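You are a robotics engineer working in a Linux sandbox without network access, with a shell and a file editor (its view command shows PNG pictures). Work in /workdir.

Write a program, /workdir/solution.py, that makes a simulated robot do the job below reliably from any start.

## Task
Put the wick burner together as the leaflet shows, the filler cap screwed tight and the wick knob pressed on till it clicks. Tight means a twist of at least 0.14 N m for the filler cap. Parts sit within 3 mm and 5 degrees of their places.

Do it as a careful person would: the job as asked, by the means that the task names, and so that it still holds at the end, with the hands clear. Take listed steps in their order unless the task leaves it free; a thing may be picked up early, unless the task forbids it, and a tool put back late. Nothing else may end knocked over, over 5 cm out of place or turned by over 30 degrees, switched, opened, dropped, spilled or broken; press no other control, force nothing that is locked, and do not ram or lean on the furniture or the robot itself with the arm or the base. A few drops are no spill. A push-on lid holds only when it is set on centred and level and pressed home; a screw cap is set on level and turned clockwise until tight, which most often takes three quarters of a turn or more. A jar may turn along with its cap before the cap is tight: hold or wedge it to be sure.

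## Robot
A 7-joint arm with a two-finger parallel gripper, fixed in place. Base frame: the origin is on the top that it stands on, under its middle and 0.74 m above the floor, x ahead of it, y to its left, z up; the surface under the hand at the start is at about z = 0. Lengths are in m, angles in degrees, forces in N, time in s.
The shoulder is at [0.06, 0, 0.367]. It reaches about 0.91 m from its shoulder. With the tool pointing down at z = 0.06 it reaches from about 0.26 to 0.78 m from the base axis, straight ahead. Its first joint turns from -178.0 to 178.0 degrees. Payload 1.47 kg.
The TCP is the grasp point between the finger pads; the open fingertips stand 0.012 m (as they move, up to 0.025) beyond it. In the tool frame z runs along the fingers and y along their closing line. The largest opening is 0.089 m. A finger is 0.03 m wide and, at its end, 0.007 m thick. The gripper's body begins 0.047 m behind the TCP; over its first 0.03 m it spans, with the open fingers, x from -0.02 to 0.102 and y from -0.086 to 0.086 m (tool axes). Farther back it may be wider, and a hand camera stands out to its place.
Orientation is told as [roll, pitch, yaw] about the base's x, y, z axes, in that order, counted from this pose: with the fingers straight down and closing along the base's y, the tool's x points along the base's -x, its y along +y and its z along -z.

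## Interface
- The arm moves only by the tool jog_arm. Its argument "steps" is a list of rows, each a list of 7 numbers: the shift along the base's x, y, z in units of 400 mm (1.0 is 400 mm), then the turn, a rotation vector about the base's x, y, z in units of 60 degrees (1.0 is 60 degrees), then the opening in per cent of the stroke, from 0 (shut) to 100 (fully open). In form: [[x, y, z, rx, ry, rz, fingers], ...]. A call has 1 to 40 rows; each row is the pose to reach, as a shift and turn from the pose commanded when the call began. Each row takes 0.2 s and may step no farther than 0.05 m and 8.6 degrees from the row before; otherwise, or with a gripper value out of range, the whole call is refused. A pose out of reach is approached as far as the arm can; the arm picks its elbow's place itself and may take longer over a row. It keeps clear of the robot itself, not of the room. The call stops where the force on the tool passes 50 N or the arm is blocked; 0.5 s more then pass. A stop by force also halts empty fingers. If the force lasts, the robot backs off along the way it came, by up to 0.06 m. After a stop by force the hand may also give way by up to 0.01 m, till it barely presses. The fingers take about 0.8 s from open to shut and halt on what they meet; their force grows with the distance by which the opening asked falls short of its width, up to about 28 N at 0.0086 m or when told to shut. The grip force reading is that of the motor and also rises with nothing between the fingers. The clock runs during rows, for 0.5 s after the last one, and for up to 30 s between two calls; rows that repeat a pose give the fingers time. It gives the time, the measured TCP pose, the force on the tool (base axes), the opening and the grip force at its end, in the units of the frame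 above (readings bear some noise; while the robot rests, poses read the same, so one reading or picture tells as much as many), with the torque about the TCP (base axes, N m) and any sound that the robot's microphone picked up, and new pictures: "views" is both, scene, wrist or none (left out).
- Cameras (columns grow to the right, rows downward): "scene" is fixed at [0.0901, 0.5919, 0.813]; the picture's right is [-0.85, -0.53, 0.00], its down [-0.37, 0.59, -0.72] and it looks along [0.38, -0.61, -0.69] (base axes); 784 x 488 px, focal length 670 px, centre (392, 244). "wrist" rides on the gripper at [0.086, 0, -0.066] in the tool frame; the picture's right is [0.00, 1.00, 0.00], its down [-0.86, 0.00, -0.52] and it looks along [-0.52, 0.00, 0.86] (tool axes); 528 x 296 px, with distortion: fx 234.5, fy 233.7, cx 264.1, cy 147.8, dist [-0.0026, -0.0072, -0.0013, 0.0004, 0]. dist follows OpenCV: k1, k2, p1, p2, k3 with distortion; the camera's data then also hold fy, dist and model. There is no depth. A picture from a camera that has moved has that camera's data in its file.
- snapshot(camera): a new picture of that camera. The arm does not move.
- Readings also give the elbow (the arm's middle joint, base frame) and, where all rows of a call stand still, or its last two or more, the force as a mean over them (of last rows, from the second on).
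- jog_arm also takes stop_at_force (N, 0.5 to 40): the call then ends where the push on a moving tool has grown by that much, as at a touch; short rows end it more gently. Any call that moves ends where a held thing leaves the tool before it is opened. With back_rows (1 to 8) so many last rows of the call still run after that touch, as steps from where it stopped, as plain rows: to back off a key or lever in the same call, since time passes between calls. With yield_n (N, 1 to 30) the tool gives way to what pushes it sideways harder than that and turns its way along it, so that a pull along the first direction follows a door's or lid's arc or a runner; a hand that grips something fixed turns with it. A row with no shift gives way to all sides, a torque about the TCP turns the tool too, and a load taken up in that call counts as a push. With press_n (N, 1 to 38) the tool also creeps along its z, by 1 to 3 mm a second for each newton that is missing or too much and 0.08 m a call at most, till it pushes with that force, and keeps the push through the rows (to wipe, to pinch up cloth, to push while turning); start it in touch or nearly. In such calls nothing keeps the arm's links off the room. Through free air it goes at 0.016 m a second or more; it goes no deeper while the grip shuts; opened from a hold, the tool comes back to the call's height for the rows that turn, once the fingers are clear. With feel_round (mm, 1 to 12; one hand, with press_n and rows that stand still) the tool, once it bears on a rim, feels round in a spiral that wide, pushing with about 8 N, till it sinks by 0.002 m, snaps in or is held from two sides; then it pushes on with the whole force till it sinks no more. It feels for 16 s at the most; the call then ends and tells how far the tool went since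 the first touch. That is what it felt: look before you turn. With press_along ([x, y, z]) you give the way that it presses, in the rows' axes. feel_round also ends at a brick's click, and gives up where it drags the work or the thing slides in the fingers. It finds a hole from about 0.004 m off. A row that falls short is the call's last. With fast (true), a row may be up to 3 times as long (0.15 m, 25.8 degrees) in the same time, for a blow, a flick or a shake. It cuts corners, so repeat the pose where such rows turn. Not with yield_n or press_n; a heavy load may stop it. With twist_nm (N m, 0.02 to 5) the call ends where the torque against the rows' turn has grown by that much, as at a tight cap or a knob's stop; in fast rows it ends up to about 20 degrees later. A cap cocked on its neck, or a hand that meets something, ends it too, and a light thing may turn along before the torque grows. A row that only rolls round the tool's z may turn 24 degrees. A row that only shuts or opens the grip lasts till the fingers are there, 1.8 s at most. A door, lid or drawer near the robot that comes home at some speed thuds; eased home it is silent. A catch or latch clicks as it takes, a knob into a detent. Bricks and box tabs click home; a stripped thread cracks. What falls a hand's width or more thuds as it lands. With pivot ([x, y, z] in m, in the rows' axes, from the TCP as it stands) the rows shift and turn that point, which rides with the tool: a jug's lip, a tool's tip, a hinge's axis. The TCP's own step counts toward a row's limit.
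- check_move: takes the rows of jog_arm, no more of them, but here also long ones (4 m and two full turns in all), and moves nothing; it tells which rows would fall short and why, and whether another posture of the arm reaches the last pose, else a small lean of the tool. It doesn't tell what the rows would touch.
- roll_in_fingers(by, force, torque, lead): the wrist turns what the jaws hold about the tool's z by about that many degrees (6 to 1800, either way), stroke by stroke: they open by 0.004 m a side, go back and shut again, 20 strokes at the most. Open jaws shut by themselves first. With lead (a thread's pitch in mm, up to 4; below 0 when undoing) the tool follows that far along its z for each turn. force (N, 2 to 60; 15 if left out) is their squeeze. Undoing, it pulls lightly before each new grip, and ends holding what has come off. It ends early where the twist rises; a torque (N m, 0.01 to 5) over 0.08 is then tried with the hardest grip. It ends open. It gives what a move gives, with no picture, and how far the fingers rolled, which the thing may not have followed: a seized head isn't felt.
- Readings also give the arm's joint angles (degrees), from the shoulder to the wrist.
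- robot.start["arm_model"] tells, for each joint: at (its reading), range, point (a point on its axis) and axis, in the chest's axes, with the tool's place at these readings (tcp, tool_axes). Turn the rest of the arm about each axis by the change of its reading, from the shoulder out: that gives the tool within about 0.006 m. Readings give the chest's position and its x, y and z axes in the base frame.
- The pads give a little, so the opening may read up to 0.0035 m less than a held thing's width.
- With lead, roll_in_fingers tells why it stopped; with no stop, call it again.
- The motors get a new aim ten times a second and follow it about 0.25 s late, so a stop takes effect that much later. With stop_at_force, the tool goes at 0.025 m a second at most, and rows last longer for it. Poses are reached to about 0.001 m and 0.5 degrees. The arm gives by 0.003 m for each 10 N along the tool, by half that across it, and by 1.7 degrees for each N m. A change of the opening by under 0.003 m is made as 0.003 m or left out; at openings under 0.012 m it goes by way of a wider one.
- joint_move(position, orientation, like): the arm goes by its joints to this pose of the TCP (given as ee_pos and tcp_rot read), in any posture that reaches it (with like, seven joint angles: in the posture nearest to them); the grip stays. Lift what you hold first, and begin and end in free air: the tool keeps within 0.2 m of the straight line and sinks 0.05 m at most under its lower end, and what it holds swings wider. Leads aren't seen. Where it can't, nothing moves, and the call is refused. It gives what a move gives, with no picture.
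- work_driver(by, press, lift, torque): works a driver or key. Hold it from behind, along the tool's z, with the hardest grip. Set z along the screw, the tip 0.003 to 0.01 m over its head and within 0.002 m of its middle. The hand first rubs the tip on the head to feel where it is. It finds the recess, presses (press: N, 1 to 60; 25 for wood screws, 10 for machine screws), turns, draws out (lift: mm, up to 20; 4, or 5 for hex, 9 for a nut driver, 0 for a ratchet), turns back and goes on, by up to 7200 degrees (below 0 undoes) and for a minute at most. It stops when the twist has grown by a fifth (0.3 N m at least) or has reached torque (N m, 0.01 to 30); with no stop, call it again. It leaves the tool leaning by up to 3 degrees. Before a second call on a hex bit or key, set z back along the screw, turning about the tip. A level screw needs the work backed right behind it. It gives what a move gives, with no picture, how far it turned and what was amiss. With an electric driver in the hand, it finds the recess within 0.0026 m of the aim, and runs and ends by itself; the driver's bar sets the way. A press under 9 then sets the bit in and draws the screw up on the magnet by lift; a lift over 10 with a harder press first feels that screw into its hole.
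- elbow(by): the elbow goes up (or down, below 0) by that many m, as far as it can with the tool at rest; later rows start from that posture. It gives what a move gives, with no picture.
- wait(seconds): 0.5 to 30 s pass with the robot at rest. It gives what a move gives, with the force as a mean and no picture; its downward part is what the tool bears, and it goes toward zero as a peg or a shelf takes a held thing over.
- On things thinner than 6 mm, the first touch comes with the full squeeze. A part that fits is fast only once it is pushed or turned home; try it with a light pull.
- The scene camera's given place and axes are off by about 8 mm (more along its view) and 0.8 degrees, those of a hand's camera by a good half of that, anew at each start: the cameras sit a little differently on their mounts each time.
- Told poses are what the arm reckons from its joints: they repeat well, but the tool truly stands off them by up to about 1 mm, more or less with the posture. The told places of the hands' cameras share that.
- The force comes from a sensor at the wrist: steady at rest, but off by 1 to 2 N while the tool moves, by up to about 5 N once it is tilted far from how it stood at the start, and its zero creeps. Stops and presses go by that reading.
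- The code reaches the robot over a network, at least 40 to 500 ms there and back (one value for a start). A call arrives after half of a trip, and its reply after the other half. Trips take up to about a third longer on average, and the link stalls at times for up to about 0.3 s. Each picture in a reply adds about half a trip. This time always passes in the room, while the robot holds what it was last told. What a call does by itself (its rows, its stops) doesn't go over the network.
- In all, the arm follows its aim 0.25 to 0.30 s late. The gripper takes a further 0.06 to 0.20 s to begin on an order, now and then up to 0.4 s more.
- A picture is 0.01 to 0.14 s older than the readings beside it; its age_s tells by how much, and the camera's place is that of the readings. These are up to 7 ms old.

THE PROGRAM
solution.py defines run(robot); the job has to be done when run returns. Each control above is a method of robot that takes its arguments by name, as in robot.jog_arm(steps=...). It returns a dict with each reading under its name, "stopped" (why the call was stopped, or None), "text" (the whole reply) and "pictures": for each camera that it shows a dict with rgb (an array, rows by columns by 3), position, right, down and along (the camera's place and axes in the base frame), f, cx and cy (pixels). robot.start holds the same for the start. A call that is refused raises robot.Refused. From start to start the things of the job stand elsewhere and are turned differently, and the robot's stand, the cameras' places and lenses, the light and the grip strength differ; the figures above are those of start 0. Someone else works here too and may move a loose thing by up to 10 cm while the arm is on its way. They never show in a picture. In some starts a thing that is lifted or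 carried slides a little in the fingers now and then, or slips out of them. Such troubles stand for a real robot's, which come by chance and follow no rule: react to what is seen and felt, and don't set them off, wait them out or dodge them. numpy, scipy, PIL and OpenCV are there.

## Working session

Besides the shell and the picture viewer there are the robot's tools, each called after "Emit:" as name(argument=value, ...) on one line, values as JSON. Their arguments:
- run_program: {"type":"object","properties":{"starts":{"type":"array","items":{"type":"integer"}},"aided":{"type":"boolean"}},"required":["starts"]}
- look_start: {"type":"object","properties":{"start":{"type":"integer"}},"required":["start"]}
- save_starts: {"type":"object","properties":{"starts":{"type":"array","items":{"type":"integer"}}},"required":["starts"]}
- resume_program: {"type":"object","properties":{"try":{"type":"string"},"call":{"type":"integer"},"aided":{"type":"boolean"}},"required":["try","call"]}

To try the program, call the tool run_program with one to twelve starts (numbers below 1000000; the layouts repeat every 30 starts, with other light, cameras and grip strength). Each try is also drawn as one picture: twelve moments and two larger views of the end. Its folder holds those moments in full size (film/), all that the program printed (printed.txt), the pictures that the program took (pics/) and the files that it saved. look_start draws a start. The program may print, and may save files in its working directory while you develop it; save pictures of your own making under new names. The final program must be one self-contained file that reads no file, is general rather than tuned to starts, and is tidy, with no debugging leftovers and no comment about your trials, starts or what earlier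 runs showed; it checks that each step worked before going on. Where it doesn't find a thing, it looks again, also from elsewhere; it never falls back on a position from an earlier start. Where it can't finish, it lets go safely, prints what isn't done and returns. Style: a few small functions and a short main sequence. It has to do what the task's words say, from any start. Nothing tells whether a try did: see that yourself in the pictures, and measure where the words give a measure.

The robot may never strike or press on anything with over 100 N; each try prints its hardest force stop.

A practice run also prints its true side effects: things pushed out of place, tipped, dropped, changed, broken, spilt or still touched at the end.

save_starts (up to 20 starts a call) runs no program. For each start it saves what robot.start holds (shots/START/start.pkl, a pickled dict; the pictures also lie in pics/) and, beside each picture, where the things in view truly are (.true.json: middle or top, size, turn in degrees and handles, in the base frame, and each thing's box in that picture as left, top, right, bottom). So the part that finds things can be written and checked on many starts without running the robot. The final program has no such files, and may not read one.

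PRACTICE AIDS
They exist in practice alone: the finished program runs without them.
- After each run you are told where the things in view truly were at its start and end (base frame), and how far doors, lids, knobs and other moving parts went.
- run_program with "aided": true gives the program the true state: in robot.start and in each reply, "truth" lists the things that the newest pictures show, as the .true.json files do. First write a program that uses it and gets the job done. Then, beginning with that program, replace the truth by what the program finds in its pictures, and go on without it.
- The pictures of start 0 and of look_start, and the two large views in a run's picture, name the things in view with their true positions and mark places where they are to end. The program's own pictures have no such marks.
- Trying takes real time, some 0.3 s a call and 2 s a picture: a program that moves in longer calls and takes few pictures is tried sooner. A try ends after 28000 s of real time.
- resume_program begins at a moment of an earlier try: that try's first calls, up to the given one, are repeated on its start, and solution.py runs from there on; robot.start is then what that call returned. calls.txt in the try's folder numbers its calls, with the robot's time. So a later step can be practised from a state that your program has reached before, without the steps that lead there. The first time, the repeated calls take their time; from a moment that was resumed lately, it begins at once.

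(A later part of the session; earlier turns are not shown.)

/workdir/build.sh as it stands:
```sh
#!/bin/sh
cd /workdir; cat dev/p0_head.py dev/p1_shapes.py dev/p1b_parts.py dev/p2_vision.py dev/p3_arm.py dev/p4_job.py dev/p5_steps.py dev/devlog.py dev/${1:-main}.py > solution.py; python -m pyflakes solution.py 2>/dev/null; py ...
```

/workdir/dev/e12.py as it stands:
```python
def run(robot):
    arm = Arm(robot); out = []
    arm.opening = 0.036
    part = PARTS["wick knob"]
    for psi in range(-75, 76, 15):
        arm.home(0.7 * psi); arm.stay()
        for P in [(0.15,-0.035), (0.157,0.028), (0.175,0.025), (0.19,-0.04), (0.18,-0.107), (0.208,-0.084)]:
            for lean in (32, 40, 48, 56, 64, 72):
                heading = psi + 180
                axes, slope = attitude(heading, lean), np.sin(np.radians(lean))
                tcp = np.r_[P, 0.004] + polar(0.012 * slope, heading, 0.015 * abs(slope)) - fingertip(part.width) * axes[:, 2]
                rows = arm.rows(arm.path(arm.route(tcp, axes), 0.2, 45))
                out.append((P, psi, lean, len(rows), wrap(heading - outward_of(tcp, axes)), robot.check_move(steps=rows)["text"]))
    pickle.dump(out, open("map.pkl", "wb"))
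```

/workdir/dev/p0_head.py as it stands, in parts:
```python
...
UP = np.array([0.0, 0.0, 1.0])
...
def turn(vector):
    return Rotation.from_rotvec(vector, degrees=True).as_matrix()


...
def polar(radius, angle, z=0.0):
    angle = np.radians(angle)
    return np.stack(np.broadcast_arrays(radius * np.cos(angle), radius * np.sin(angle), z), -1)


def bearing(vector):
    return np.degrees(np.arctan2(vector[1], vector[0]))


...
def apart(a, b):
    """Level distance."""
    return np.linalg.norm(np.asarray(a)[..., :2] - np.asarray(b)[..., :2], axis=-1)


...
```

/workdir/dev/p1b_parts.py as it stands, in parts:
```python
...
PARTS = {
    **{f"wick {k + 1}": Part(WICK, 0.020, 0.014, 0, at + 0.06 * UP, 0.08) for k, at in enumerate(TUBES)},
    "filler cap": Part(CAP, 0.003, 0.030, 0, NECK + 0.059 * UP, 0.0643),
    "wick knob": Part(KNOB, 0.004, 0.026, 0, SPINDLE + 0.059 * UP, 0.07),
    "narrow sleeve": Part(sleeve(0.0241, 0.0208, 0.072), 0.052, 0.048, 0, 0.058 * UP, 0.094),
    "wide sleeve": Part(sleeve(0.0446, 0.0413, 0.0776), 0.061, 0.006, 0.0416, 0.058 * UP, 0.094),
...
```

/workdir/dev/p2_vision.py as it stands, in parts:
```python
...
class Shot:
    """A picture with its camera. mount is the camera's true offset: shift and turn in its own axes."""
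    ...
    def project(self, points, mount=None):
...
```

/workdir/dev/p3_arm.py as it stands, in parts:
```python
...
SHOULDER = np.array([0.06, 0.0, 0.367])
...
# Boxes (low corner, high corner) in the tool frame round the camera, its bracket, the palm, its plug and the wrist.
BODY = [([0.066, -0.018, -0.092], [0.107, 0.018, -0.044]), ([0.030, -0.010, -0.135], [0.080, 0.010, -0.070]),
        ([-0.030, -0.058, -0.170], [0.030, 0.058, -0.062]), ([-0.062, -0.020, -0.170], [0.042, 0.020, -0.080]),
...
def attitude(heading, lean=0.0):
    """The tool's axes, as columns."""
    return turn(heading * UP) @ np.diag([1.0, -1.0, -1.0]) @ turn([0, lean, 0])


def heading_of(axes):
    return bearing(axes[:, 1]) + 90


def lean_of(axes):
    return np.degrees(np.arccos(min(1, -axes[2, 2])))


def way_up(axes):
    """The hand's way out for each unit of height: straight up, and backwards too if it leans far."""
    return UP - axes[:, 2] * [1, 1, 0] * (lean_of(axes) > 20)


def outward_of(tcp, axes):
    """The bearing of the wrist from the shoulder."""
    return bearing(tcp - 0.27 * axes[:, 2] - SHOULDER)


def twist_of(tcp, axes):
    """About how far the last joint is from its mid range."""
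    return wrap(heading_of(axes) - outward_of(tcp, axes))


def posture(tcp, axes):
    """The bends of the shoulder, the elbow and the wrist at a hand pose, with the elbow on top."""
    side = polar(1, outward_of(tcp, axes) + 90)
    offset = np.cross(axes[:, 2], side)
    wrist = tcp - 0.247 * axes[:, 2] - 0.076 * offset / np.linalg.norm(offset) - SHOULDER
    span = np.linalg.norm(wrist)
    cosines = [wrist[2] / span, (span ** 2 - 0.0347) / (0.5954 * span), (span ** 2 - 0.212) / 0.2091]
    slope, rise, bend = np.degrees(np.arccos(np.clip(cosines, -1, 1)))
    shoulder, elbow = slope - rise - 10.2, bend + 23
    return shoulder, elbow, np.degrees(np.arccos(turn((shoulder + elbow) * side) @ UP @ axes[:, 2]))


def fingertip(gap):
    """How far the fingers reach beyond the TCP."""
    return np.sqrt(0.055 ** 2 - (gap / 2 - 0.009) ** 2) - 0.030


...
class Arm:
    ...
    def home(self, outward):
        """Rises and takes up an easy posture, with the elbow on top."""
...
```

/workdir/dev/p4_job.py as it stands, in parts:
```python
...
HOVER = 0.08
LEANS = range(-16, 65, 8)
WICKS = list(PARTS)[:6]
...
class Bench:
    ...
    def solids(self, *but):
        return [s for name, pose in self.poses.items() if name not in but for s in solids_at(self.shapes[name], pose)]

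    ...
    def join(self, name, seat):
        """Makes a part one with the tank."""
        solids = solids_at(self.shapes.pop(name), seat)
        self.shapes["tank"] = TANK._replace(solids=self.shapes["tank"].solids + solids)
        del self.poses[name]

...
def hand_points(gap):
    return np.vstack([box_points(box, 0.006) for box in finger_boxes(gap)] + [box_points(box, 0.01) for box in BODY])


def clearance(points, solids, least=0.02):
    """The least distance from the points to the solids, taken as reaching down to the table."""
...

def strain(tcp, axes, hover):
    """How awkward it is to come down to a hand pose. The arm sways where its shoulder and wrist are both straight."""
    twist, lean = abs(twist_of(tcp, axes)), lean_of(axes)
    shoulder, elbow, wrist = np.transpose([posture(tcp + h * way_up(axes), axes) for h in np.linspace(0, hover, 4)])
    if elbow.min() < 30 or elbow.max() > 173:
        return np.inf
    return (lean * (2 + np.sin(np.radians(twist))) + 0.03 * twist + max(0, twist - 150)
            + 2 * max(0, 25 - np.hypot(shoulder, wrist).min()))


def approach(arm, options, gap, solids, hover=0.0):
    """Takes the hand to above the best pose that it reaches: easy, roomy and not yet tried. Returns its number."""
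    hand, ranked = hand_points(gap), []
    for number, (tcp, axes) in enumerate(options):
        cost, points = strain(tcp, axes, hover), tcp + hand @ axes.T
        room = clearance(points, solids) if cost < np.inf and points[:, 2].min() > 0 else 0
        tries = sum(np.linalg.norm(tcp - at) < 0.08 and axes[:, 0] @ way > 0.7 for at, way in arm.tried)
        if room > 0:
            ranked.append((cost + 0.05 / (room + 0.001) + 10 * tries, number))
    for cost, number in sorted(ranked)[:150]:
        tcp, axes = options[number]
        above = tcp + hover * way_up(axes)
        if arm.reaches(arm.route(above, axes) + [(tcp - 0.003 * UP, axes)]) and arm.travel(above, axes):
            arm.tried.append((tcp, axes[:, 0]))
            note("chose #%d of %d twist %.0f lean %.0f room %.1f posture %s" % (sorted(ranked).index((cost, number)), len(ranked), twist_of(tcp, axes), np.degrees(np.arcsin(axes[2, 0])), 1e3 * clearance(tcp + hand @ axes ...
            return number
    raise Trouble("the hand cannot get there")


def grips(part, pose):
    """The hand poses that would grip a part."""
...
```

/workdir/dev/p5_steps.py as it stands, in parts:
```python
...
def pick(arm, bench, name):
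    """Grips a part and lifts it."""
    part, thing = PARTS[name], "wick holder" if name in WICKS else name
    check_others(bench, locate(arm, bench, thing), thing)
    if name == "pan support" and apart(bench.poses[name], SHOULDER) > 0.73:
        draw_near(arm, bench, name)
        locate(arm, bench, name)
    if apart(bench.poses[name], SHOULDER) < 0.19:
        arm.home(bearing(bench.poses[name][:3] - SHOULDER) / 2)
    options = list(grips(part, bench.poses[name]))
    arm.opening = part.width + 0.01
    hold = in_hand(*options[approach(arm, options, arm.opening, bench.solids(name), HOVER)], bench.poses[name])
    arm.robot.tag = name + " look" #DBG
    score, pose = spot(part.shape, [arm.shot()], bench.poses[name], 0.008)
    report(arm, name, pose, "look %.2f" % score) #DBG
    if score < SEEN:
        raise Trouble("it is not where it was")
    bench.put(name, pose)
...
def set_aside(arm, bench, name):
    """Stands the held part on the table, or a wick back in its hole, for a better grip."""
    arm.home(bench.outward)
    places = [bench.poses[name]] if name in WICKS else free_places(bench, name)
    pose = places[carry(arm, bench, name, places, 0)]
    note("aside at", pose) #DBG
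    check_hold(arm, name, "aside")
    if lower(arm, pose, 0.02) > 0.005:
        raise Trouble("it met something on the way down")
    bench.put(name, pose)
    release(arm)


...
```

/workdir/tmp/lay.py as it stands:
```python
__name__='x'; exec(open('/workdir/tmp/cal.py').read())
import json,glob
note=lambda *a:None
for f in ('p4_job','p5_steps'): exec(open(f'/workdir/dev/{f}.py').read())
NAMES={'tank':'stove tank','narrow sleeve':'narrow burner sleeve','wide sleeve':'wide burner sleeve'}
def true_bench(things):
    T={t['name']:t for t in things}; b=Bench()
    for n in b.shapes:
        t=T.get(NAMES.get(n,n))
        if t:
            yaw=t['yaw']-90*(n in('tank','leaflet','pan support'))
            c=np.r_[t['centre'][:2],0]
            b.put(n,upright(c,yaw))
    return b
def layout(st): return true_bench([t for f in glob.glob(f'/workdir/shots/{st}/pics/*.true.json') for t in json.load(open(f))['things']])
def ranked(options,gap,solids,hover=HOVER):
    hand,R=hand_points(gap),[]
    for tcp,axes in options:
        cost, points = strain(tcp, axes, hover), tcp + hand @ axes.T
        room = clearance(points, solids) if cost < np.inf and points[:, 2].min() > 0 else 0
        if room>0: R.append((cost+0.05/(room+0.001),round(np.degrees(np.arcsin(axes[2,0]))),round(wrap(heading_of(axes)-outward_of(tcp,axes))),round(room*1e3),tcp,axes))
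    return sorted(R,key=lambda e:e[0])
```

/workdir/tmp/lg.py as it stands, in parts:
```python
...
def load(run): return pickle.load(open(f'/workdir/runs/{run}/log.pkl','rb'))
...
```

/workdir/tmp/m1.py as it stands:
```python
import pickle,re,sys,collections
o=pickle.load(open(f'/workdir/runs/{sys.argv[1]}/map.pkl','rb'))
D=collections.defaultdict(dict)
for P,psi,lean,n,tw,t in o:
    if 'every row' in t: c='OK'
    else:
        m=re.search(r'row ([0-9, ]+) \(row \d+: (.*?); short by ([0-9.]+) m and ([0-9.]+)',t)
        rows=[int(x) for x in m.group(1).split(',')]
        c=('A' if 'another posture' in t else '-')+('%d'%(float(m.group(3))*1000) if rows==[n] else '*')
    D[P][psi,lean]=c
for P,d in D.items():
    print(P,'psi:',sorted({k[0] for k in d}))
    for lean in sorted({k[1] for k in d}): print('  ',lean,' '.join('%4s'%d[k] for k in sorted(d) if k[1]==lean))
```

Emit:
run_program(starts=[9,20,32], aided=true)

```text
start 9: the program ran to its end; ended at 367 s after 227 calls; force stops 0; side effects: none; picture: runs/023_start9/film.png
truly, at the start (base frame, m): stove tank middle [0.496, -0.108, 0.086], turned 174.0 degrees; stove wick middle [0.339, 0.014, 0.025], turned 174.0 degrees; stove wick middle [0.303, 0.017, 0.025], turned 174.0 degrees; stove wick middle [0.267, 0.021, 0.025], turned 174.0 degrees; stove wick middle [0.335, -0.022, 0.025], turned 174.0 degrees; stove wick middle [0.299, -0.019, 0.025], turned 174.0 degrees; stove wick middle [0.263, -0.015, 0.025], turned 174.0 degrees; narrow burner sleeve middle [0.546, 0.075, 0.036], turned -148.0 degrees; flame spreader middle [0.644, 0.1, 0.012], turned -174.0 degrees; wide burner sleeve middle [0.678, -0.098, 0.039], turned 177.0 degrees; wind shield middle [0.267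, -0.157, 0.049], turned 170.0 degrees; pan support middle [0.837, -0.227, 0.013], turned 171.0 degrees; filler cap middle [0.755, 0.113, 0.009], turned -175.0 degrees; wick knob middle [0.153, -0.032, 0.011], turned -176.0 degrees; wick holder middle [0.301, -0.001, 0.011], turned 174.0 degrees
truly, at the end (base frame, m): stove tank middle [0.496, -0.108, 0.086], turned 174.0 degrees; stove wick middle [0.339, 0.014, 0.025], turned 174.0 degrees; stove wick middle [0.303, 0.017, 0.025], turned 174.0 degrees; stove wick middle [0.267, 0.021, 0.025], turned 174.0 degrees; stove wick middle [0.335, -0.022, 0.025], turned 174.0 degrees; stove wick middle [0.299, -0.019, 0.025], turned 174.0 degrees; stove wick middle [0.263, -0.015, 0.025], turned 174.0 degrees; narrow burner sleeve middle [0.546, 0.075, 0.036], turned -148.0 degrees; flame spreader middle [0.644, 0.1, 0.012], turned -174.0 degrees; wide burner sleeve middle [0.678, -0.098, 0.039], turned 177.0 degrees; wind shield middle [0.267, -0.157, 0.049], turned 170.0 degrees; pan support middle [0.496, -0.115, 0.173], turned 174.0 degrees; filler cap middle [0.755, 0.113, 0.009], turned -175.0 degrees; wick knob middle [0.505, -0.023, 0.069], turned 54.0 degrees; wick holder middle [0.301, -0.001, 0.011], turned 174.0 degrees; leaflet middle [0.361, -0.38, 0.133], turned 173.0 degrees
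wick knob: the fingers met something

start 20: the program ran to its end; ended at 423 s after 255 calls; force stops 0; side effects: none; picture: runs/023_start20/film.png
truly, at the start (base frame, m): stove tank middle [0.502, -0.063, 0.086], turned -175.0 degrees; stove wick middle [0.332, 0.03, 0.025], turned 160.0 degrees; stove wick middle [0.298, 0.043, 0.025], turned 160.0 degrees; stove wick middle [0.264, 0.055, 0.025], turned 160.0 degrees; stove wick middle [0.32, -0.004, 0.025], turned 160.0 degrees; stove wick middle [0.286, 0.009, 0.025], turned 160.0 degrees; stove wick middle [0.252, 0.021, 0.025], turned 160.0 degrees; narrow burner sleeve middle [0.67, 0.073, 0.036], turned -178.0 degrees; flame spreader middle [0.765, 0.078, 0.012], turned -158.0 degrees; wide burner sleeve middle [0.696, -0.131, 0.039], turned 162.0 degrees; wind shield middle [0.291, -0.12, 0.049], turned 168.0 degrees; pan support middle [0.877, -0.164, 0.013], turned 159.0 degrees; filler cap middle [0.85, 0.019, 0.009], turned 161.0 degrees; wick knob middle [0.159, 0.021, 0.011], turned 157.0 degrees; leaflet middle [0.318, -0.337, 0.133], turned -175.0 degrees; wick holder middle [0.292, 0.026, 0.011], turned 160.0 degrees
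truly, at the end (base frame, m): stove tank middle [0.502, -0.063, 0.086], turned -175.0 degrees; stove wick middle [0.332, 0.03, 0.025], turned 160.0 degrees; stove wick middle [0.298, 0.043, 0.025], turned 160.0 degrees; stove wick middle [0.264, 0.055, 0.025], turned 160.0 degrees; stove wick middle [0.32, -0.004, 0.025], turned 160.0 degrees; stove wick middle [0.286, 0.009, 0.025], turned 160.0 degrees; stove wick middle [0.252, 0.021, 0.025], turned 160.0 degrees; narrow burner sleeve middle [0.67, 0.073, 0.036], turned -178.0 degrees; flame spreader middle [0.765, 0.078, 0.012], turned -158.0 degrees; wide burner sleeve middle [0.663, -0.138, 0.039], turned 169.0 degrees; wind shield middle [0.291, -0.12, 0.049], turned 168.0 degrees; pan support middle [0.504, -0.07, 0.173], turned -175.0 degrees; filler cap middle [0.85, 0.019, 0.009], turned 161.0 degrees; wick knob middle [0.495, 0.022, 0.069], turned -145.0 degrees; wick holder middle [0.292, 0.026, 0.011], turned 160.0 degrees; leaflet middle [0.318, -0.337, 0.133], turned -175.0 degrees
wick knob: the fingers met something

start 32: the program ran to its end; ended at 382 s after 272 calls; force stops 0; side effects: none; picture: runs/023_start32/film.png
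truly, at the start (base frame, m): stove tank middle [0.494, -0.067, 0.086], turned -179.0 degrees; stove wick middle [0.332, 0.104, 0.025], turned -174.0 degrees; stove wick middle [0.296, 0.1, 0.025], turned -174.0 degrees; stove wick middle [0.26, 0.097, 0.025], turned -174.0 degrees; stove wick middle [0.335, 0.068, 0.025], turned -174.0 degrees; stove wick middle [0.3, 0.064, 0.025], turned -174.0 degrees; stove wick middle [0.264, 0.061, 0.025], turned -174.0 degrees; narrow burner sleeve middle [0.688, -0.011, 0.036], turned -160.0 degrees; flame spreader middle [0.745, 0.086, 0.012], turned -161.0 degrees; wide burner sleeve middle [0.669, -0.136, 0.039], turned 175.0 degrees; wind shield middle [0.305, -0.114, 0.049], turned -177.0 degrees; pan support middle [0.854, -0.159, 0.013], turned -152.0 degrees; filler cap middle [0.856, 0.023, 0.009], turned -178.0 degrees; wick knob middle [0.208, -0.084, 0.011], turned -171.0 degrees; leaflet middle [0.485, -0.395, 0.133], turned 170.0 degrees
truly, at the end (base frame, m): stove tank middle [0.494, -0.067, 0.086], turned -179.0 degrees; stove wick middle [0.332, 0.104, 0.025], turned -174.0 degrees; stove wick middle [0.296, 0.1, 0.025], turned -174.0 degrees; stove wick middle [0.26, 0.097, 0.025], turned -174.0 degrees; stove wick middle [0.335, 0.068, 0.025], turned -174.0 degrees; stove wick middle [0.3, 0.064, 0.025], turned -174.0 degrees; stove wick middle [0.264, 0.061, 0.025], turned -174.0 degrees; narrow burner sleeve middle [0.688, -0.011, 0.036], turned -160.0 degrees; flame spreader middle [0.745, 0.086, 0.012], turned -161.0 degrees; wide burner sleeve middle [0.669, -0.136, 0.039], turned 175.0 degrees; wind shield middle [0.301, -0.115, 0.049], turned -170.0 degrees; pan support middle [0.854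, -0.159, 0.013], turned -152.0 degrees; filler cap middle [0.856, 0.023, 0.009], turned -178.0 degrees; wick knob middle [0.616, 0.091, 0.011], turned -83.0 degrees; wick holder middle [0.298, 0.082, 0.011], turned -174.0 degrees
wick knob: the hand cannot get there
wick knob: the hand cannot get there
wick knob: the hand cannot get there
wick knob: it met something on the way down
Not done: (the wick knob could not be fitted)
```

```bash
cd /workdir; for s in 9 32; do awk '/===== wick knob/,0' runs/023_start$s/notes.txt | grep -vE ' \? |close|above 0|hover 0' | cut -c1-165; echo; done
```

```text
#56 t133 ===== wick knob
#60 t140 chose #0 of 18 twist 2 lean 0 room 20.0 posture [-66. 167.  79.] [-14. -66.  -2. 167.  -1.  79.  -1.]
#85 t155 chose #19 of 58 twist -160 lean 48 room 12.2 posture [ 27. 163.  38.] [-75. -26. 114. 158.  11.  59. 151.]
#86 t155 wick knob look 0.55 [ 0.153 -0.032  0.   ] true-est [0.1 0.5 0. ] tilt 0 yaw -176.0 [ 0.   0.  81.6] 
#88 t158    ! ["out of reach, approached as far as the arm can: row 3 (row 3: the arm would meet the robot's body; short by 0.006 m and 0.0 degrees)"]
#88 t158 TROUBLE wick knob the fingers met something
#89 t158 wick knob trouble [ 0.153 -0.032  0.   ] true-est [0.1 0.5 0. ] tilt 0 yaw -176.0 [ 0.   0.  81.6] 
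#95 t174 chose #0 of 19 twist -30 lean 0 room 20.0 posture [-72. 169.  83.] [-21. -76. -17. 168. -17.  87.  49.]
#123 t191 chose #21 of 59 twist -167 lean 48 room 4.8 posture [ 28. 159.  42.] [ 17.  12.  -5. 152. -10.  63. 175.]
#124 t191 wick knob look 0.53 [ 0.152 -0.032  0.   ] true-est [ 0.5 -0.2  0. ] tilt 0 yaw -176.0 [ 0.   0.  86.2] 
#127 t197 gap 0.0256 [0.2, 0.3, 1.0]
#130 t200 wick knob lifted by grip [ 0.206 -0.006  0.08 ] true-est [0.4 0.1 0.4] tilt 0 yaw -177.0 [-0.1 -0.2 85.7] 
#136 t217 chose #0 of 199 twist -4 lean 48 room 7.0 posture [ 61. 110.  38.] [-12.  44.  22. 129.  19. -43. -23.]
#136 t217 aside at [  0.7191   0.0345   0.       0.       0.     240.    ]
#137 t217 wick knob aside by grip [0.66  0.033 0.08 ] true-est [-0.7 -0.4 -1.1] tilt 5 yaw -21.0 [  -0.    -0.1 -120.3] 
#139 t229    ! ["stopped in row 30: the force on the tool changed by as much as was asked; the commanded pose now lies on the row's line, as far along as the tool go
#139 t229 foot above seat 0.7 [0.0, -0.2, 1.7]
#146 t243 chose #0 of 22 twist 67 lean 0 room 20.0 posture [52. 45. 83.] [  7.  52.   6.  44.  -4.  83. -65.]
#149 t248 chose #0 of 222 twist -1 lean 0 room 20.0 posture [61. 74. 45.] [ 7. 52. -5. 76.  5. 52. -2.]
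#150 t248 wick knob look 0.54 [0.715 0.036 0.   ] true-est [-0.1 -0.9  0. ] tilt 0 yaw -20.0 [  -0.    -0.  -117.8] 
#153 t253 gap 0.0256 [-0.2, -0.2, 0.4]
#156 t256 wick knob lifted by grip [0.715 0.036 0.08 ] true-est [0.  0.2 0.1] tilt 1 yaw -20.0 [  -0.5    0.4 -117.8] 
#158 t260 chose #0 of 12 twist 0 lean 0 room 20.0 posture [ 13. 105.  61.] [  0.  14. -15. 105.   4.  61.  -2.]
#161 t265 chose #0 of 30 twist 77 lean 0 room 13.0 posture [ 23. 134.  24.] [  3.   9.  -6. 133.   2.  38. -78.]
#162 t265 wick knob hover by grip [ 0.506 -0.023  0.15 ] true-est [-0.2 -0.2  0.7] tilt 0 yaw 54.0 [  0.   -0.1 -46.2] 
#166 t273    ! ["stopped in row 18: the force on the tool changed by as much as was asked; the commanded pose now lies on the row's line, as far along as the tool go
#166 t273 foot above seat -0.1 [-0.5, -1.0, 1.0]
#167 t273 wick knob seated by grip [ 0.505 -0.022  0.059] true-est [-0.4 -1.1  0.1] tilt 0 yaw 54.0 [  0.3   0.3 -46.2] 
#172 t281    ! ["stopped in row 7: the force on the tool changed by as much as was asked; the commanded pose now lies on the row's line, as far along as the tool got
#172 t281 knob top 0.6
#183 t292    ! ['heard: snap']
#183 t292 pressed True [-11.9, 0.2, 28.3] -0.7586398650021448
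#186 t295 wick knob done 0.05 off 2.6 [ 0.506 -0.024  0.059] true-est [-0.6  1.2 -1. ] tilt 0 yaw 54.0 [  0.    0.  -46.2] 
#186 t295 ===== pan support
#189 t302 chose #0 of 3 twist 3 lean 30 room 20.0 posture [34. 86. 30.] [-12.  34.  -5.  86.   7.  31.  -7.]
#192 t306 chose #0 of 3 twist 8 lean 16 room 20.0 posture [75. 53. 37.] [-15.  69.  -2.  57.   7.  38. -11.]
#195 t321 drawn [-0.1341 -0.0337  0.0005] [0.3, -0.2, 0.7]
#200 t329 chose #0 of 18 twist 91 lean 0 room 20.0 posture [50. 47. 82.] [-20.  52.  12.  46.  -9.  83. -87.]
#204 t336 chose #0 of 13 twist -40 lean 0 room 20.0 posture [61. 75. 45.] [-16.  52. -11.  77.  10.  52.  34.]
#205 t336 pan support look 0.41 [ 0.712 -0.244  0.   ] true-est [-1.1 -1.9  0. ] tilt 0 yaw 176.0 [ 0.  0. 86.] 
#208 t341 gap 0.0259 [0.1, 0.0, 0.6]
#211 t344 pan support lifted by grip [ 0.713 -0.245  0.08 ] true-est [-1.6 -2.3  0.6] tilt 0 yaw 176.0 [ 0.2  0.3 85.5] 
#211 t344 pan support lifted by sight [ 0.712 -0.24   0.081] true-est [-0.9 -7.3  0.5] tilt 0 yaw 176.0 [ 0.2 -0.1 85.5] 
#213 t348 chose #0 of 12 twist 0 lean 0 room 20.0 posture [ 13. 105.  61.] [-10.  13.  -4. 106.   1.  61.  -1.]
#216 t351 chose #0 of 3 twist -46 lean 0 room 20.0 posture [  1. 141.  38.] [-13.  -9.  -7. 135.  -2.  54.  47.]
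#217 t351 pan support hover by grip [ 0.496 -0.108  0.252] true-est [-1.1 -8.2 -0.8] tilt 1 yaw 174.0 [-0.   0.1 84.1] 
#217 t351 pan support hover by sight [ 0.496 -0.108  0.252] true-est [-1.1 -7.8 -0.7] tilt 1 yaw 174.0 [-0.4  0.3 83.8] 
#221 t360    ! ["stopped in row 19: the force on the tool changed by as much as was asked; the commanded pose now lies on the row's line, as far along as the tool go
#221 t360 foot above seat -0.3 [-0.4, -0.2, -1.7]
#222 t360 pan support seated by grip [ 0.497 -0.107  0.16 ] true-est [-0.6 -7.8  0.3] tilt 0 yaw 174.0 [ 0.2  0.1 84.3] 
#222 t360 pan support seated by sight [ 0.497 -0.107  0.16 ] true-est [-0.9 -7.6  0.2] tilt 0 yaw 174.0 [ 0.3 -0.1 84. ] 
#226 t364 pan support done 0.47 off 0.4 [ 0.497 -0.108  0.16 ] true-est [-1.1 -7.3  0. ] tilt 0 yaw 174.0 [ 0.   0.  84.1] 
#227 t367 cpu 52

#59 t158 ===== wick knob
#63 t172 chose #0 of 27 twist -48 lean 0 room 20.0 posture [-56. 164.  72.] [-21. -61. -25. 163. -22.  77.  70.]
#74 t190    ! ["out of reach, approached as far as the arm can: row 18 (row 18: the arm would meet the robot's body; short by 0.009 m and 0.0 degrees)"]
#82 t190 TROUBLE wick knob the hand cannot get there
#83 t190 wick knob trouble [ 0.209 -0.083  0.   ] true-est [-0.8 -1.1  0. ] tilt 0 yaw -171.0 [ 0.   0.  93.6] 
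#89 t209 chose #0 of 27 twist 56 lean 0 room 20.0 posture [-59. 165.  74.] [  3. -60.  -7. 165.  -6.  75. -50.]
#107 t213 TROUBLE wick knob the hand cannot get there
#108 t213 wick knob trouble [ 0.207 -0.085  0.   ] true-est [0.7 1.2 0. ] tilt 0 yaw -171.0 [ 0.   0.  94.2] 
#114 t229 chose #2 of 28 twist -26 lean 0 room 20.0 posture [-48. 160.  67.] [-22. -50. -18. 160. -15.  69.  40.]
#132 t235 TROUBLE wick knob the hand cannot get there
#133 t235 wick knob trouble [ 0.208 -0.083  0.   ] true-est [ 0.3 -1.1  0. ] tilt 0 yaw -171.0 [ 0.   0.  93.8] 
#139 t249 chose #2 of 27 twist 56 lean 0 room 20.0 posture [-60. 165.  74.] [  2. -60.  -6. 165.  -5.  75. -51.]
#160 t268 chose #15 of 16 twist -140 lean 64 room 0.3 posture [ 42. 159.  49.] [-66. -39. 128. 158.   1.  56. 146.]
#161 t268 wick knob look 0.34 [ 0.208 -0.086  0.   ] true-est [0.1 2.1 0. ] tilt 0 yaw -171.0 [ 0.   0.  91.9] 
#164 t276 gap 0.0257 [-0.3, -0.6, 0.4]
#167 t280 wick knob lifted by grip [ 0.218 -0.016  0.079] true-est [ 0.8  3.7 -0.4] tilt 0 yaw -171.0 [-0.5  0.3 92.4] 
#192 t308 chose #18 of 281 twist 22 lean 64 room 8.6 posture [ 72. 103.  59.] [  94.  -78. -125.  132.   -8.  -50.  -67.]
#192 t308 aside at [  0.6629  -0.2684   0.       0.       0.     180.    ]
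#193 t308 wick knob aside by grip [ 0.592 -0.255  0.08 ] true-est [-3.2 -0.9  0.9] tilt 0 yaw -83.0 [  0.    0.3 179.8] 
#194 t312    ! ['the forearm leant on something, up to 58 N', 'hardest press of base, trunk or arm so far: 57 N', 'stops so far: 1', 'stopped in row 14: the arm was 
#194 t312 foot above seat 72.1 [0.1, -0.4, -0.3]
#194 t312 TROUBLE wick knob it met something on the way down
#195 t312 wick knob trouble [ 0.208 -0.086  0.   ] true-est [ 408.1 -178.9   72. ] tilt 2 yaw -83.0 [ 0.   0.  91.9] 
#196 t316    ! ['the forearm leant on something, up to 11 N', 'hardest press of base, trunk or arm so far: 57 N', 'stops so far: 1']
#197 t321    ! ['hardest press of base, trunk or arm so far: 57 N', 'stops so far: 1']
#198 t324    ! ['hardest press of base, trunk or arm so far: 57 N', 'stops so far: 1']
#264 t350    ! ['hardest press of base, trunk or arm so far: 57 N', 'stops so far: 1']
#265 t355    ! ['hardest press of base, trunk or arm so far: 57 N', 'stops so far: 1']
#266 t358    ! ['hardest press of base, trunk or arm so far: 57 N', 'stops so far: 1']
#266 t358 chose #64 of 281 twist -34 lean 64 room 14.7 posture [ 69. 120.  71.] [  11.   26.   12.  143. -143.   57.  168.]
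#266 t358 aside at [  0.623    0.0892   0.       0.       0.     180.    ]
#267 t358 wick knob aside by grip [0.552 0.101 0.08 ] true-est [-2.3  0.6  0.3] tilt 0 yaw -83.0 [  0.6  -0.1 179.8] 
#268 t366    ! ['hardest press of base, trunk or arm so far: 57 N', 'stops so far: 1']
#269 t375    ! ['hardest press of base, trunk or arm so far: 57 N', 'stops so far: 1']
#270 t378    ! ['hardest press of base, trunk or arm so far: 57 N', 'stops so far: 1', "stopped in row 9: the force on the tool changed by as much as was asked; the 
#270 t378 foot above seat -0.1 [-0.1, -0.2, 0.6]
#271 t380    ! ['hardest press of base, trunk or arm so far: 57 N', 'stops so far: 1']
#272 t382    ! ['hardest press of base, trunk or arm so far: 57 N', 'stops so far: 1']
#272 t382 cpu 53
```

```bash
cd /workdir && sed -i 's/for psi in range(-75, 76, 15):/for psi in range(-90, 91, 15):/; s/arm.home(0.7 \* psi); arm.stay()/arm.home(0.3 * psi); arm.stay()/; s/for lean in (32, 40, 48, 56, 64, 72):/for lean in (-16, -22, -28, -34, -40):/; s/heading = psi + 180/heading = psi/' dev/e12.py && ./build.sh e12
```

```text
(no output)
```

Emit:
run_program(starts=[9], aided=true)

```text
start 9: the program ran to its end; ended at 69 s after 419 calls; force stops 0; side effects: none; picture: runs/024_start9/film.png
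truly, at the start (base frame, m): stove tank middle [0.496, -0.108, 0.086], turned 174.0 degrees; stove wick middle [0.339, 0.014, 0.025], turned 174.0 degrees; stove wick middle [0.303, 0.017, 0.025], turned 174.0 degrees; stove wick middle [0.267, 0.021, 0.025], turned 174.0 degrees; stove wick middle [0.335, -0.022, 0.025], turned 174.0 degrees; stove wick middle [0.299, -0.019, 0.025], turned 174.0 degrees; stove wick middle [0.263, -0.015, 0.025], turned 174.0 degrees; narrow burner sleeve middle [0.546, 0.075, 0.036], turned -148.0 degrees; flame spreader middle [0.644, 0.1, 0.012], turned -174.0 degrees; wide burner sleeve middle [0.678, -0.098, 0.039], turned 177.0 degrees; wind shield middle [0.267, -0.157, 0.049], turned 170.0 degrees; pan support middle [0.837, -0.227, 0.013], turned 171.0 degrees; filler cap middle [0.755, 0.113, 0.009], turned -175.0 degrees; wick knob middle [0.153, -0.032, 0.011], turned -176.0 degrees; wick holder middle [0.301, -0.001, 0.011], turned 174.0 degrees
truly, at the end (base frame, m): stove tank middle [0.496, -0.108, 0.086], turned 174.0 degrees; stove wick middle [0.339, 0.014, 0.025], turned 174.0 degrees; stove wick middle [0.303, 0.017, 0.025], turned 174.0 degrees; stove wick middle [0.267, 0.021, 0.025], turned 174.0 degrees; stove wick middle [0.335, -0.022, 0.025], turned 174.0 degrees; stove wick middle [0.299, -0.019, 0.025], turned 174.0 degrees; stove wick middle [0.263, -0.015, 0.025], turned 174.0 degrees; narrow burner sleeve middle [0.546, 0.075, 0.036], turned -148.0 degrees; flame spreader middle [0.644, 0.1, 0.012], turned -174.0 degrees; wide burner sleeve middle [0.678, -0.098, 0.039], turned 177.0 degrees; wind shield middle [0.267, -0.157, 0.049], turned 170.0 degrees; pan support middle [0.837, -0.227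, 0.013], turned 171.0 degrees; filler cap middle [0.755, 0.113, 0.009], turned -175.0 degrees; wick knob middle [0.153, -0.032, 0.011], turned -176.0 degrees; wick holder middle [0.301, -0.001, 0.011], turned 174.0 degrees
```

```bash
cd /workdir && python tmp/m1.py 024_start9
```

```text
(0.15, -0.035) psi: [-90, -75, -60, -45, -30, -15, 0, 15, 30, 45, 60, 75, 90]
   -40 -119 -103  -68  -35   OK   OK   OK   OK   OK  -35  -65 -112 -151
   -34 -115 -100  -75  -38   OK   OK   OK   OK   OK  -38  -70 -127   -*
   -28 -111  -99  -86  -65  -11   OK   OK   OK  -11  -61  -86 -138   -*
   -22 -107 -101  -94  -77  -28  -10  -18  -24  -28  -83 -120   -*   -*
   -16   -*   -*   -*   -*   -*   -*   -*   -*   -*   -*   -*   -*   -*
(0.157, 0.028) psi: [-90, -75, -60, -45, -30, -15, 0, 15, 30, 45, 60, 75, 90]
   -40 -132  -73  -51  -16   OK   OK   OK   OK   OK  -19  -52  -83 -115
   -34 -140  -86  -49  -27   OK   OK   OK   OK   OK  -31  -50  -90 -112
   -28   -* -109  -68  -35   OK   OK   OK   OK   OK  -35  -57  -92 -109
   -22   -* -128  -86  -40  -19  -13   -6   OK   -4  -39  -68  -93 -105
   -16   -*   -*   -*   -*   -*   -*   -* -101 -135   -*   -*   -*   -*
(0.175, 0.025) psi: [-90, -75, -60, -45, -30, -15, 0, 15, 30, 45, 60, 75, 90]
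   -40  -89  -53  -21   OK   OK   OK   OK   OK   OK   OK  -21  -53  -67
   -34  -99  -55  -30   OK   OK   OK   OK   OK   OK   OK  -32  -49  -62
   -28 -108  -81  -35   OK   OK   OK   OK   OK   OK   OK  -35  -46  -58
   -22   -*  -91  -36   OK   OK   OK   OK   OK   OK   OK  -36  -45  -55
   -16   -*   -*   -* -112   OK   OK   OK   OK   OK  -32  -74 -111   -*
(0.19, -0.04) psi: [-90, -75, -60, -45, -30, -15, 0, 15, 30, 45, 60, 75, 90]
   -40  -56  -32   OK   OK   OK   OK   OK   OK   OK   OK   OK  -29  -88
   -34  -50  -35   OK   OK   OK   OK   OK   OK   OK   OK   OK  -33  -96
   -28  -46  -35   OK   OK   OK   OK   OK   OK   OK   OK   OK  -61 -101
   -22  -59  -36   OK   OK   OK   OK   OK   OK   OK   OK   OK  -83 -123
   -16 -116  -35  -29   OK   OK   OK   OK   OK   OK   OK -111   -*   -*
(0.18, -0.107) psi: [-90, -75, -60, -45, -30, -15, 0, 15, 30, 45, 60, 75, 90]
   -40   OK   OK   OK   OK   OK   OK   OK   OK   OK   OK   -4  -82 -154
   -34  -16   OK   OK   OK   OK   OK   OK   OK   OK   OK  -13  -85   -*
   -28  -28   OK   OK   OK   OK   OK   OK   OK   OK   OK  -26  -86   -*
   -22  -43   -6   OK   OK   OK   OK   OK   OK   OK   OK  -31 -126   -*
   -16  -49  -41   OK   OK   OK   OK   OK   OK   OK   OK -132   -*   -*
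(0.208, -0.084) psi: [-90, -75, -60, -45, -30, -15, 0, 15, 30, 45, 60, 75, 90]
   -40   OK   OK   OK   OK   OK   OK   OK   OK   OK   OK   OK   OK   OK
   -34   OK   OK   OK   OK   OK   OK   OK   OK   OK   OK   OK   OK   OK
   -28   OK   OK   OK   OK   OK   OK   OK   OK   OK   OK   OK   OK   OK
   -22   OK   OK   OK   OK   OK   OK   OK   OK   OK   OK   OK   OK A128
   -16   OK   OK   OK   OK   OK   OK   OK   OK   OK   OK   OK A121   A*
```

```bash
cd /workdir
python - <<'EOF'
p='dev/p3_arm.py'; s=open(p).read()
s=s.replace("([0.066, -0.018, -0.092], [0.107, 0.018, -0.044])","([0.066, -0.018, -0.092], [0.104, 0.018, -0.046])")
a=s.index('def posture('); b=s.index('def fingertip(')
s=s[:a]+'''def posture(tcp, axes):
    """The bends of the shoulder, the elbow and the wrist at a hand pose, elbow on top, and points along the forearm."""
    side = polar(1, outward_of(tcp, axes) + 90)
    offset = np.cross(axes[:, 2], side)
    wrist = tcp - 0.247 * axes[:, 2] - 0.076 * offset / np.linalg.norm(offset) - SHOULDER
    span = np.linalg.norm(wrist)
    cosines = [wrist[2] / span, (span ** 2 - 0.0347) / (0.5954 * span), (span ** 2 - 0.212) / 0.2091]
    slope, rise, bend = np.degrees(np.arccos(np.clip(cosines, -1, 1)))
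    shoulder, elbow = slope - rise - 10.2, bend + 23
    bends = shoulder, elbow, np.degrees(np.arccos(turn((shoulder + elbow) * side) @ UP @ axes[:, 2]))
    return bends, SHOULDER + np.linspace(wrist, 0.2977 * turn((slope - rise) * side) @ UP, 15)


'''+s[b:]
open(p,'w').write(s)
p='dev/p4_job.py'; s=open(p).read()
s=s.replace("LEANS = range(-16, 65, 8)","LEANS = (-34, -28, -22, -15, -8, 0, 8, 16, 24, 32, 40)")
a=s.index('def strain('); b=s.index('        above = tcp + hover')
s=s[:a]+'''def strain(tcp, axes, hover):
    """How awkward it is to come down to a hand pose. The arm sways where its shoulder and wrist are both straight."""
    twist, lean = abs(twist_of(tcp, axes)), lean_of(axes)
    shoulder, elbow, wrist = np.transpose([posture(tcp + h * way_up(axes), axes)[0] for h in np.linspace(0, hover, 4)])
    if twist > (155 if lean < 20 else 80) or elbow.min() < 30 or elbow.max() > 174:
        return np.inf
    return lean * (2 + np.sin(np.radians(twist))) + 0.03 * twist + 2 * max(0, 25 - np.hypot(shoulder, wrist).min())


def room_for(hand, tcp, axes, solids):
    """How near the hand's points or the forearm come to the solids or the table."""
    points = tcp + hand @ axes.T
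    forearm = clearance(posture(tcp, axes)[1], solids, 0.08) - 0.06
    return min(clearance(points, solids), forearm, 4 * points[:, 2].min())


def approach(arm, options, gap, solids, hover=0.0):
    """Takes the hand to above the best pose that it reaches: easy, roomy and not yet tried. Returns its number."""
    hand, ranked = hand_points(gap), []
    for number, (tcp, axes) in enumerate(options):
        cost = strain(tcp, axes, hover)
        room = room_for(hand, tcp, axes, solids) if cost < np.inf else 0
        tries = sum(np.linalg.norm(tcp - at) < 0.08 and axes[:, 0] @ way > 0.7 for at, way in arm.tried)
        if room > 0:
            ranked.append((cost + 0.08 / (room + 0.001) + 10 * tries, number))
    for cost, number in sorted(ranked)[:150]:
        tcp, axes = options[number]
'''+s[b:]
s=s.replace("[(tcp - 0.003 * UP, axes)]) and","[(tcp - 0.005 * way_up(axes), axes)]) and")
s=s.replace("1e3 * clearance(tcp + hand @ axes.T, solids), np.round(posture(tcp, axes)))","1e3 * room_for(hand, tcp, axes, solids), np.round(posture(tcp, axes)[0]))")
open(p,'w').write(s)
p='dev/p5_steps.py'; s=open(p).read()
s=s.replace('''    if apart(bench.poses[name], SHOULDER) < 0.19:
        arm.home(bearing(bench.poses[name][:3] - SHOULDER) / 2)
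''','')
s=s.replace('''    arm.home(bench.outward)
    places = [bench''','''    places = [bench''')
open(p,'w').write(s)
s=open('tmp/lay.py').read()
s=s.replace('''        cost, points = strain(tcp, axes, hover), tcp + hand @ axes.T
        room = clearance(points, solids) if cost < np.inf and points[:, 2].min() > 0 else 0
''','''        cost = strain(tcp, axes, hover)
        room = room_for(hand,tcp,axes,solids) if cost<np.inf else 0
''').replace("0.05/(room","0.08/(room").replace("round(room*1e3),tcp","round(room*1e3),round(heading_of(axes)+180)%360-180,tcp")
open('tmp/lay.py','w').write(s)
EOF
cat > tmp/l1.py <<'EOF'
exec(open('/workdir/tmp/lay.py').read())
for st in range(int(sys.argv[1]),30,2):
    b=layout(st); out=[]
    for n,p in PARTS.items():
        if n not in b.poses: continue
        if n!='pan support':
          R=ranked(grips(p,b.poses[n]),p.width+.01,b.solids(n))
          if n=='wick knob' and b.poses[n][0]<.185: R=[r for r in R if abs(r[4])<(31 if b.poses[n][0]<.165 else 46) or b.poses[n][1]<-.08]
          if not R or abs(R[0][1])>17 or R[0][3]<3: out.append('%s r%.2f n%d %s'%(n,apart(b.poses[n],SHOULDER),len(R),[r[1:4] for r in R[:2]]))
        del b.poses[n]
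    print(st,' | '.join(out),flush=True)
EOF
(python tmp/l1.py 0 > tmp/o0 & python tmp/l1.py 1 > tmp/o1; wait); sort -n tmp/o0 tmp/o1 | cut -c1-220
```

```text
0 wick knob r0.15 n25 [(-22, -1, 15), (-22, 5, 15)]
1 wick knob r0.18 n5 [(-22, 47, 4), (-28, 43, 4)]
2 filler cap r0.80 n13 [(24, 0, 15), (24, -11, 15)] | wick knob r0.17 n0 []
3 wick knob r0.15 n37 [(-22, -7, 9), (-22, -13, 13)]
4 wick knob r0.14 n32 [(-22, 0, 15), (-22, 5, 18)]
5 
6 filler cap r0.82 n3 [(32, -12, 4), (40, -12, 8)] | wick knob r0.16 n4 [(-28, -44, 6), (-28, 40, 4)]
7 filler cap r0.79 n12 [(24, -17, 10), (24, 7, 5)] | wick knob r0.16 n2 [(-34, -45, 7), (-34, -40, 1)]
8 filler cap r0.79 n19 [(24, -5, 15), (24, 7, 15)] | wick knob r0.13 n17 [(-22, -8, 14), (-28, -17, 18)]
9 wick knob r0.10 n3 [(-28, 1, 7), (-28, 6, 4)]
10 filler cap r0.83 n2 [(40, -26, 14), (40, -14, 1)] | wick knob r0.13 n9 [(-28, -26, 18), (-28, -21, 10)]
11 filler cap r0.79 n24 [(24, 2, 15), (24, -10, 15)]
12 
13 
14 
15 wick knob r0.10 n6 [(-28, 2, 4), (-28, -3, 4)]
16 filler cap r0.83 n0 []
17 wick knob r0.10 n0 []
18 wick knob r0.16 n2 [(-34, -44, 16), (-34, -39, 8)]
19 filler cap r0.82 n4 [(32, 4, 7), (32, 16, 6)] | wick knob r0.13 n26 [(-22, 2, 15), (-22, -3, 15)]
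20 filler cap r0.79 n15 [(24, 0, 15), (24, 11, 15)] | wick knob r0.10 n5 [(-28, -2, 4), (-28, 2, 4)]
21 filler cap r0.81 n7 [(32, -13, 15), (32, -1, 5)] | wick knob r0.14 n13 [(-22, 10, 7), (-22, 16, 9)]
22 wick knob r0.12 n1 [(-34, -23, 5)]
23 wick knob r0.11 n10 [(-28, 7, 18), (-28, 11, 18)]
24 filler cap r0.80 n10 [(24, 0, 10), (24, -11, 12)] | wick knob r0.15 n24 [(-22, 7, 8), (-22, 13, 12)]
25 wick knob r0.16 n43 [(-22, -2, 18), (-22, 4, 18)]
26 wick knob r0.13 n12 [(-22, 10, 15), (-22, 4, 7)]
27 filler cap r0.83 n0 []
28 
29 filler cap r0.83 n1 [(40, -18, 7)] | wick knob r0.15 n9 [(-28, -33, 18), (-28, -28, 10)]
```

```bash
cd /workdir && cat > tmp/l2.py <<'EOF'
exec(open('/workdir/tmp/lay.py').read())
for st,n in ((16,'filler cap'),(27,'filler cap'),(10,'filler cap'),(29,'filler cap'),(17,'wick knob'),(2,'wick knob'),(22,'wick knob')):
    b=layout(st); p=PARTS[n]; hand=hand_points(p.width+.01); P=b.poses[n]; az=bearing(P[:3]-SHOULDER)
    R=turn(-az*UP); print(st,n,P[:2],{k:(R@(v[:3]-SHOULDER))[:2].round(3).tolist() for k,v in b.poses.items() if k not in WICKS and (abs((R@(v[:3]-SHOULDER))[1])<.2) and apart(v,P)<.45})
    for lean in ((24,32,40) if n=='filler cap' else (-22,-28,-34)):
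        row=[]
        for dh in range(-30,31,10) if n=='filler cap' else range(-60,81,10):
            axes, slope = attitude(az+dh, lean), np.sin(np.radians(lean))
            tcp=P[:3]+p.tip*UP+polar(0.012 * slope, az+dh, 0.015 * abs(slope)) - fingertip(p.width) * axes[:, 2]
            S=b.solids(n,*WICKS); be,fa=posture(tcp,axes)
            row.append('%s%d/%d'%('' if strain(tcp,axes,HOVER)<1e9 else 'x',1e3*clearance(tcp+hand@axes.T,S),1e3*clearance(fa,S,.1)))
        print('   ',lean,' '.join(row))
EOF
python tmp/l2.py
```

```text
16 filler cap [ 0.889 -0.027] {'tank': [0.443, -0.047], 'filler cap': [0.829, 0.0], 'narrow sleeve': [0.6, 0.03], 'wide sleeve': [0.627, -0.07], 'flame spreader': [0.692, 0.11]}
    24 x20/80 x20/73 x20/71 x20/71 x20/71 x20/73 x20/75
    32 x20/60 x20/57 x20/48 x20/48 x20/48 x20/50 x20/60
    40 x20/65 20/47 20/35 20/36 20/35 20/43 x20/51
27 filler cap [0.869 0.166] {'tank': [0.437, -0.029], 'filler cap': [0.826, 0.0], 'narrow sleeve': [0.644, 0.054], 'wide sleeve': [0.643, -0.135], 'flame spreader': [0.705, -0.049]}
    24 x20/76 x20/73 x20/71 x20/71 x20/71 x20/73 x20/78
    32 x20/60 x20/52 20/53 20/55 20/53 x20/54 x20/60
    40 x20/56 20/46 20/37 20/37 20/37 20/46 x20/57
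10 filler cap [0.889 0.027] {'tank': [0.431, -0.073], 'filler cap': [0.829, -0.0], 'narrow sleeve': [0.612, 0.066], 'wide sleeve': [0.615, -0.129], 'flame spreader': [0.711, -0.014], 'pan support': [0.796, -0.189]}
    24 x20/86 x20/78 x20/77 x20/76 x20/71 x20/73 x20/75
    32 x20/85 x20/70 x20/59 x20/54 x20/49 x20/50 x20/57
    40 x20/79 20/79 20/59 20/46 20/35 20/33 x20/36
29 filler cap [ 0.614 -0.621] {'tank': [0.453, -0.083], 'filler cap': [0.832, 0.0], 'narrow sleeve': [0.636, -0.069], 'flame spreader': [0.708, 0.049], 'pan support': [0.811, -0.193]}
    24 x20/84 x20/78 x20/74 x20/71 x20/71 x20/73 x20/75
    32 x20/86 x20/71 x20/55 x20/48 x20/49 x20/50 x20/54
    40 x20/85 20/80 20/59 20/39 20/34 20/30 x20/32
17 wick knob [ 0.149 -0.036] {'tank': [0.418, 0.125], 'wick holder': [0.205, 0.135], 'wick knob': [0.096, 0.0], 'wind shield': [0.241, -0.049]}
    -22 x5/100 x0/100 x-1/100 x-1/100 x-1/100 x-1/100 x-1/100 x-1/100 x5/100 x6/100 x12/100 x15/100 x15/100 x15/100 x15/100
    -28 x0/100 x0/100 x-1/100 x-1/100 x-1/100 x-1/100 -1/100 x-1/100 x0/100 x1/100 x3/100 x3/100 x3/100 x3/100 x9/100
    -34 -1/100 0/100 -1/100 -1/100 -1/100 -1/100 -1/100 -1/100 -1/100 -1/100 -8/100 -8/100 -8/100 x0/100 x6/100
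2 wick knob [ 0.208 -0.084] {'tank': [0.411, 0.156], 'wick holder': [0.167, 0.189], 'wick knob': [0.17, -0.0], 'wind shield': [0.269, 0.022]}
    -22 -1/100 -1/100 -1/100 -1/100 -1/100 -1/100 -1/100 -1/100 -1/100 -1/100 -1/100 -1/100 -1/100 x-1/100 x-1/100
    -28 -1/100 -1/100 -1/100 -1/100 -1/100 -1/100 -1/100 -1/100 -1/100 -1/100 -1/100 -1/100 -1/100 -1/100 -1/100
    -34 -1/100 -1/100 -1/100 -1/100 -1/100 -1/100 -1/100 -1/100 -1/100 -1/100 -1/100 -1/100 -1/100 -1/100 -1/100
22 wick knob [0.173 0.024] {'leaflet': [0.462, -0.153], 'wick holder': [0.173, 0.193], 'wick knob': [0.116, -0.0], 'wind shield': [0.236, 0.045]}
    -22 x7/100 x1/100 x-1/100 x-1/100 x-1/100 x-1/100 x-1/100 x-1/100 x-1/100 x0/100 x-1/100 x-1/100 x-1/100 x-1/100 x-1/100
    -28 x7/100 x1/100 -1/100 -1/100 -1/100 -1/100 -1/100 -1/100 -1/100 -1/100 -1/100 x-1/100 x-1/100 x-1/100 x-1/100
    -34 7/100 1/100 -1/100 -1/100 -1/100 -1/100 -1/100 -1/100 -1/100 -1/100 -1/100 -1/100 -1/100 -1/100 x-1/100
```

```bash
cd /workdir && cat > tmp/v1.py <<'EOF'
exec(open('/workdir/tmp/lay.py').read())
ims=[]
for st in (1,18,29,11):
    s=pickle.load(open(f'/workdir/shots/{st}/start.pkl','rb')); sh=Shot(s['pictures']['scene']); m=s['arm_model']
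    J=m['joints'] if 'joints' in m else m
    if st==1: print(m.keys() if isinstance(m,dict) else type(m))
    js=[v for v in (m['joints'] if 'joints' in m else [])]
    C=np.array(s['chest position']); P=[C+np.array(j['point']) for j in js]; A=[np.array(j['axis']) for j in js]
    w=P[5]; u=sh.project(w[None])[0]; sc=5; h=50
    im=cv2.resize(s['pictures']['scene']['rgb'][...,::-1],None,fx=sc,fy=sc,interpolation=cv2.INTER_CUBIC)
    def dots(pts,c):
        for q in (sh.project(np.array(pts))+.5)*sc: cv2.circle(im,(int(q[0]),int(q[1])),2,c,-1)
    dots([w+A[5]*t for t in np.arange(0,.101,.02)],(0,0,255)); dots([w-A[5]*t for t in np.arange(0.02,.101,.02)],(255,0,0))
    f=A[4]*np.sign(A[4]@(P[3]-w)); dots([w+f*t for t in np.arange(0,.35,.02)],(0,160,0))
    n=np.cross(f,A[5]); dots([w+f*t+n*k*.045 for t in np.arange(0,.35,.02) for k in (-1,1)],(0,200,255))
    im=cv2.copyMakeBorder(im,400,400,400,400,0); c=(u*sc).astype(int)+400
    ims.append(im[c[1]-200:c[1]+330,c[0]-200:c[0]+330]); print(st,s['joint angles'],A[5].round(2),np.round(f,2))
cv2.imwrite('/workdir/tmp/a.png',np.hstack(ims))
EOF
python tmp/v1.py
```

```text
dict_keys(['at', 'range', 'point', 'axis', 'slides', 'tcp', 'tool_axes'])Traceback (most recent call last):
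  File "/workdir/tmp/v1.py", line 9, in <module>
    w=P[5]; u=sh.project(w[None])[0]; sc=5; h=50
      ~^^^
IndexError: list index out of range
```

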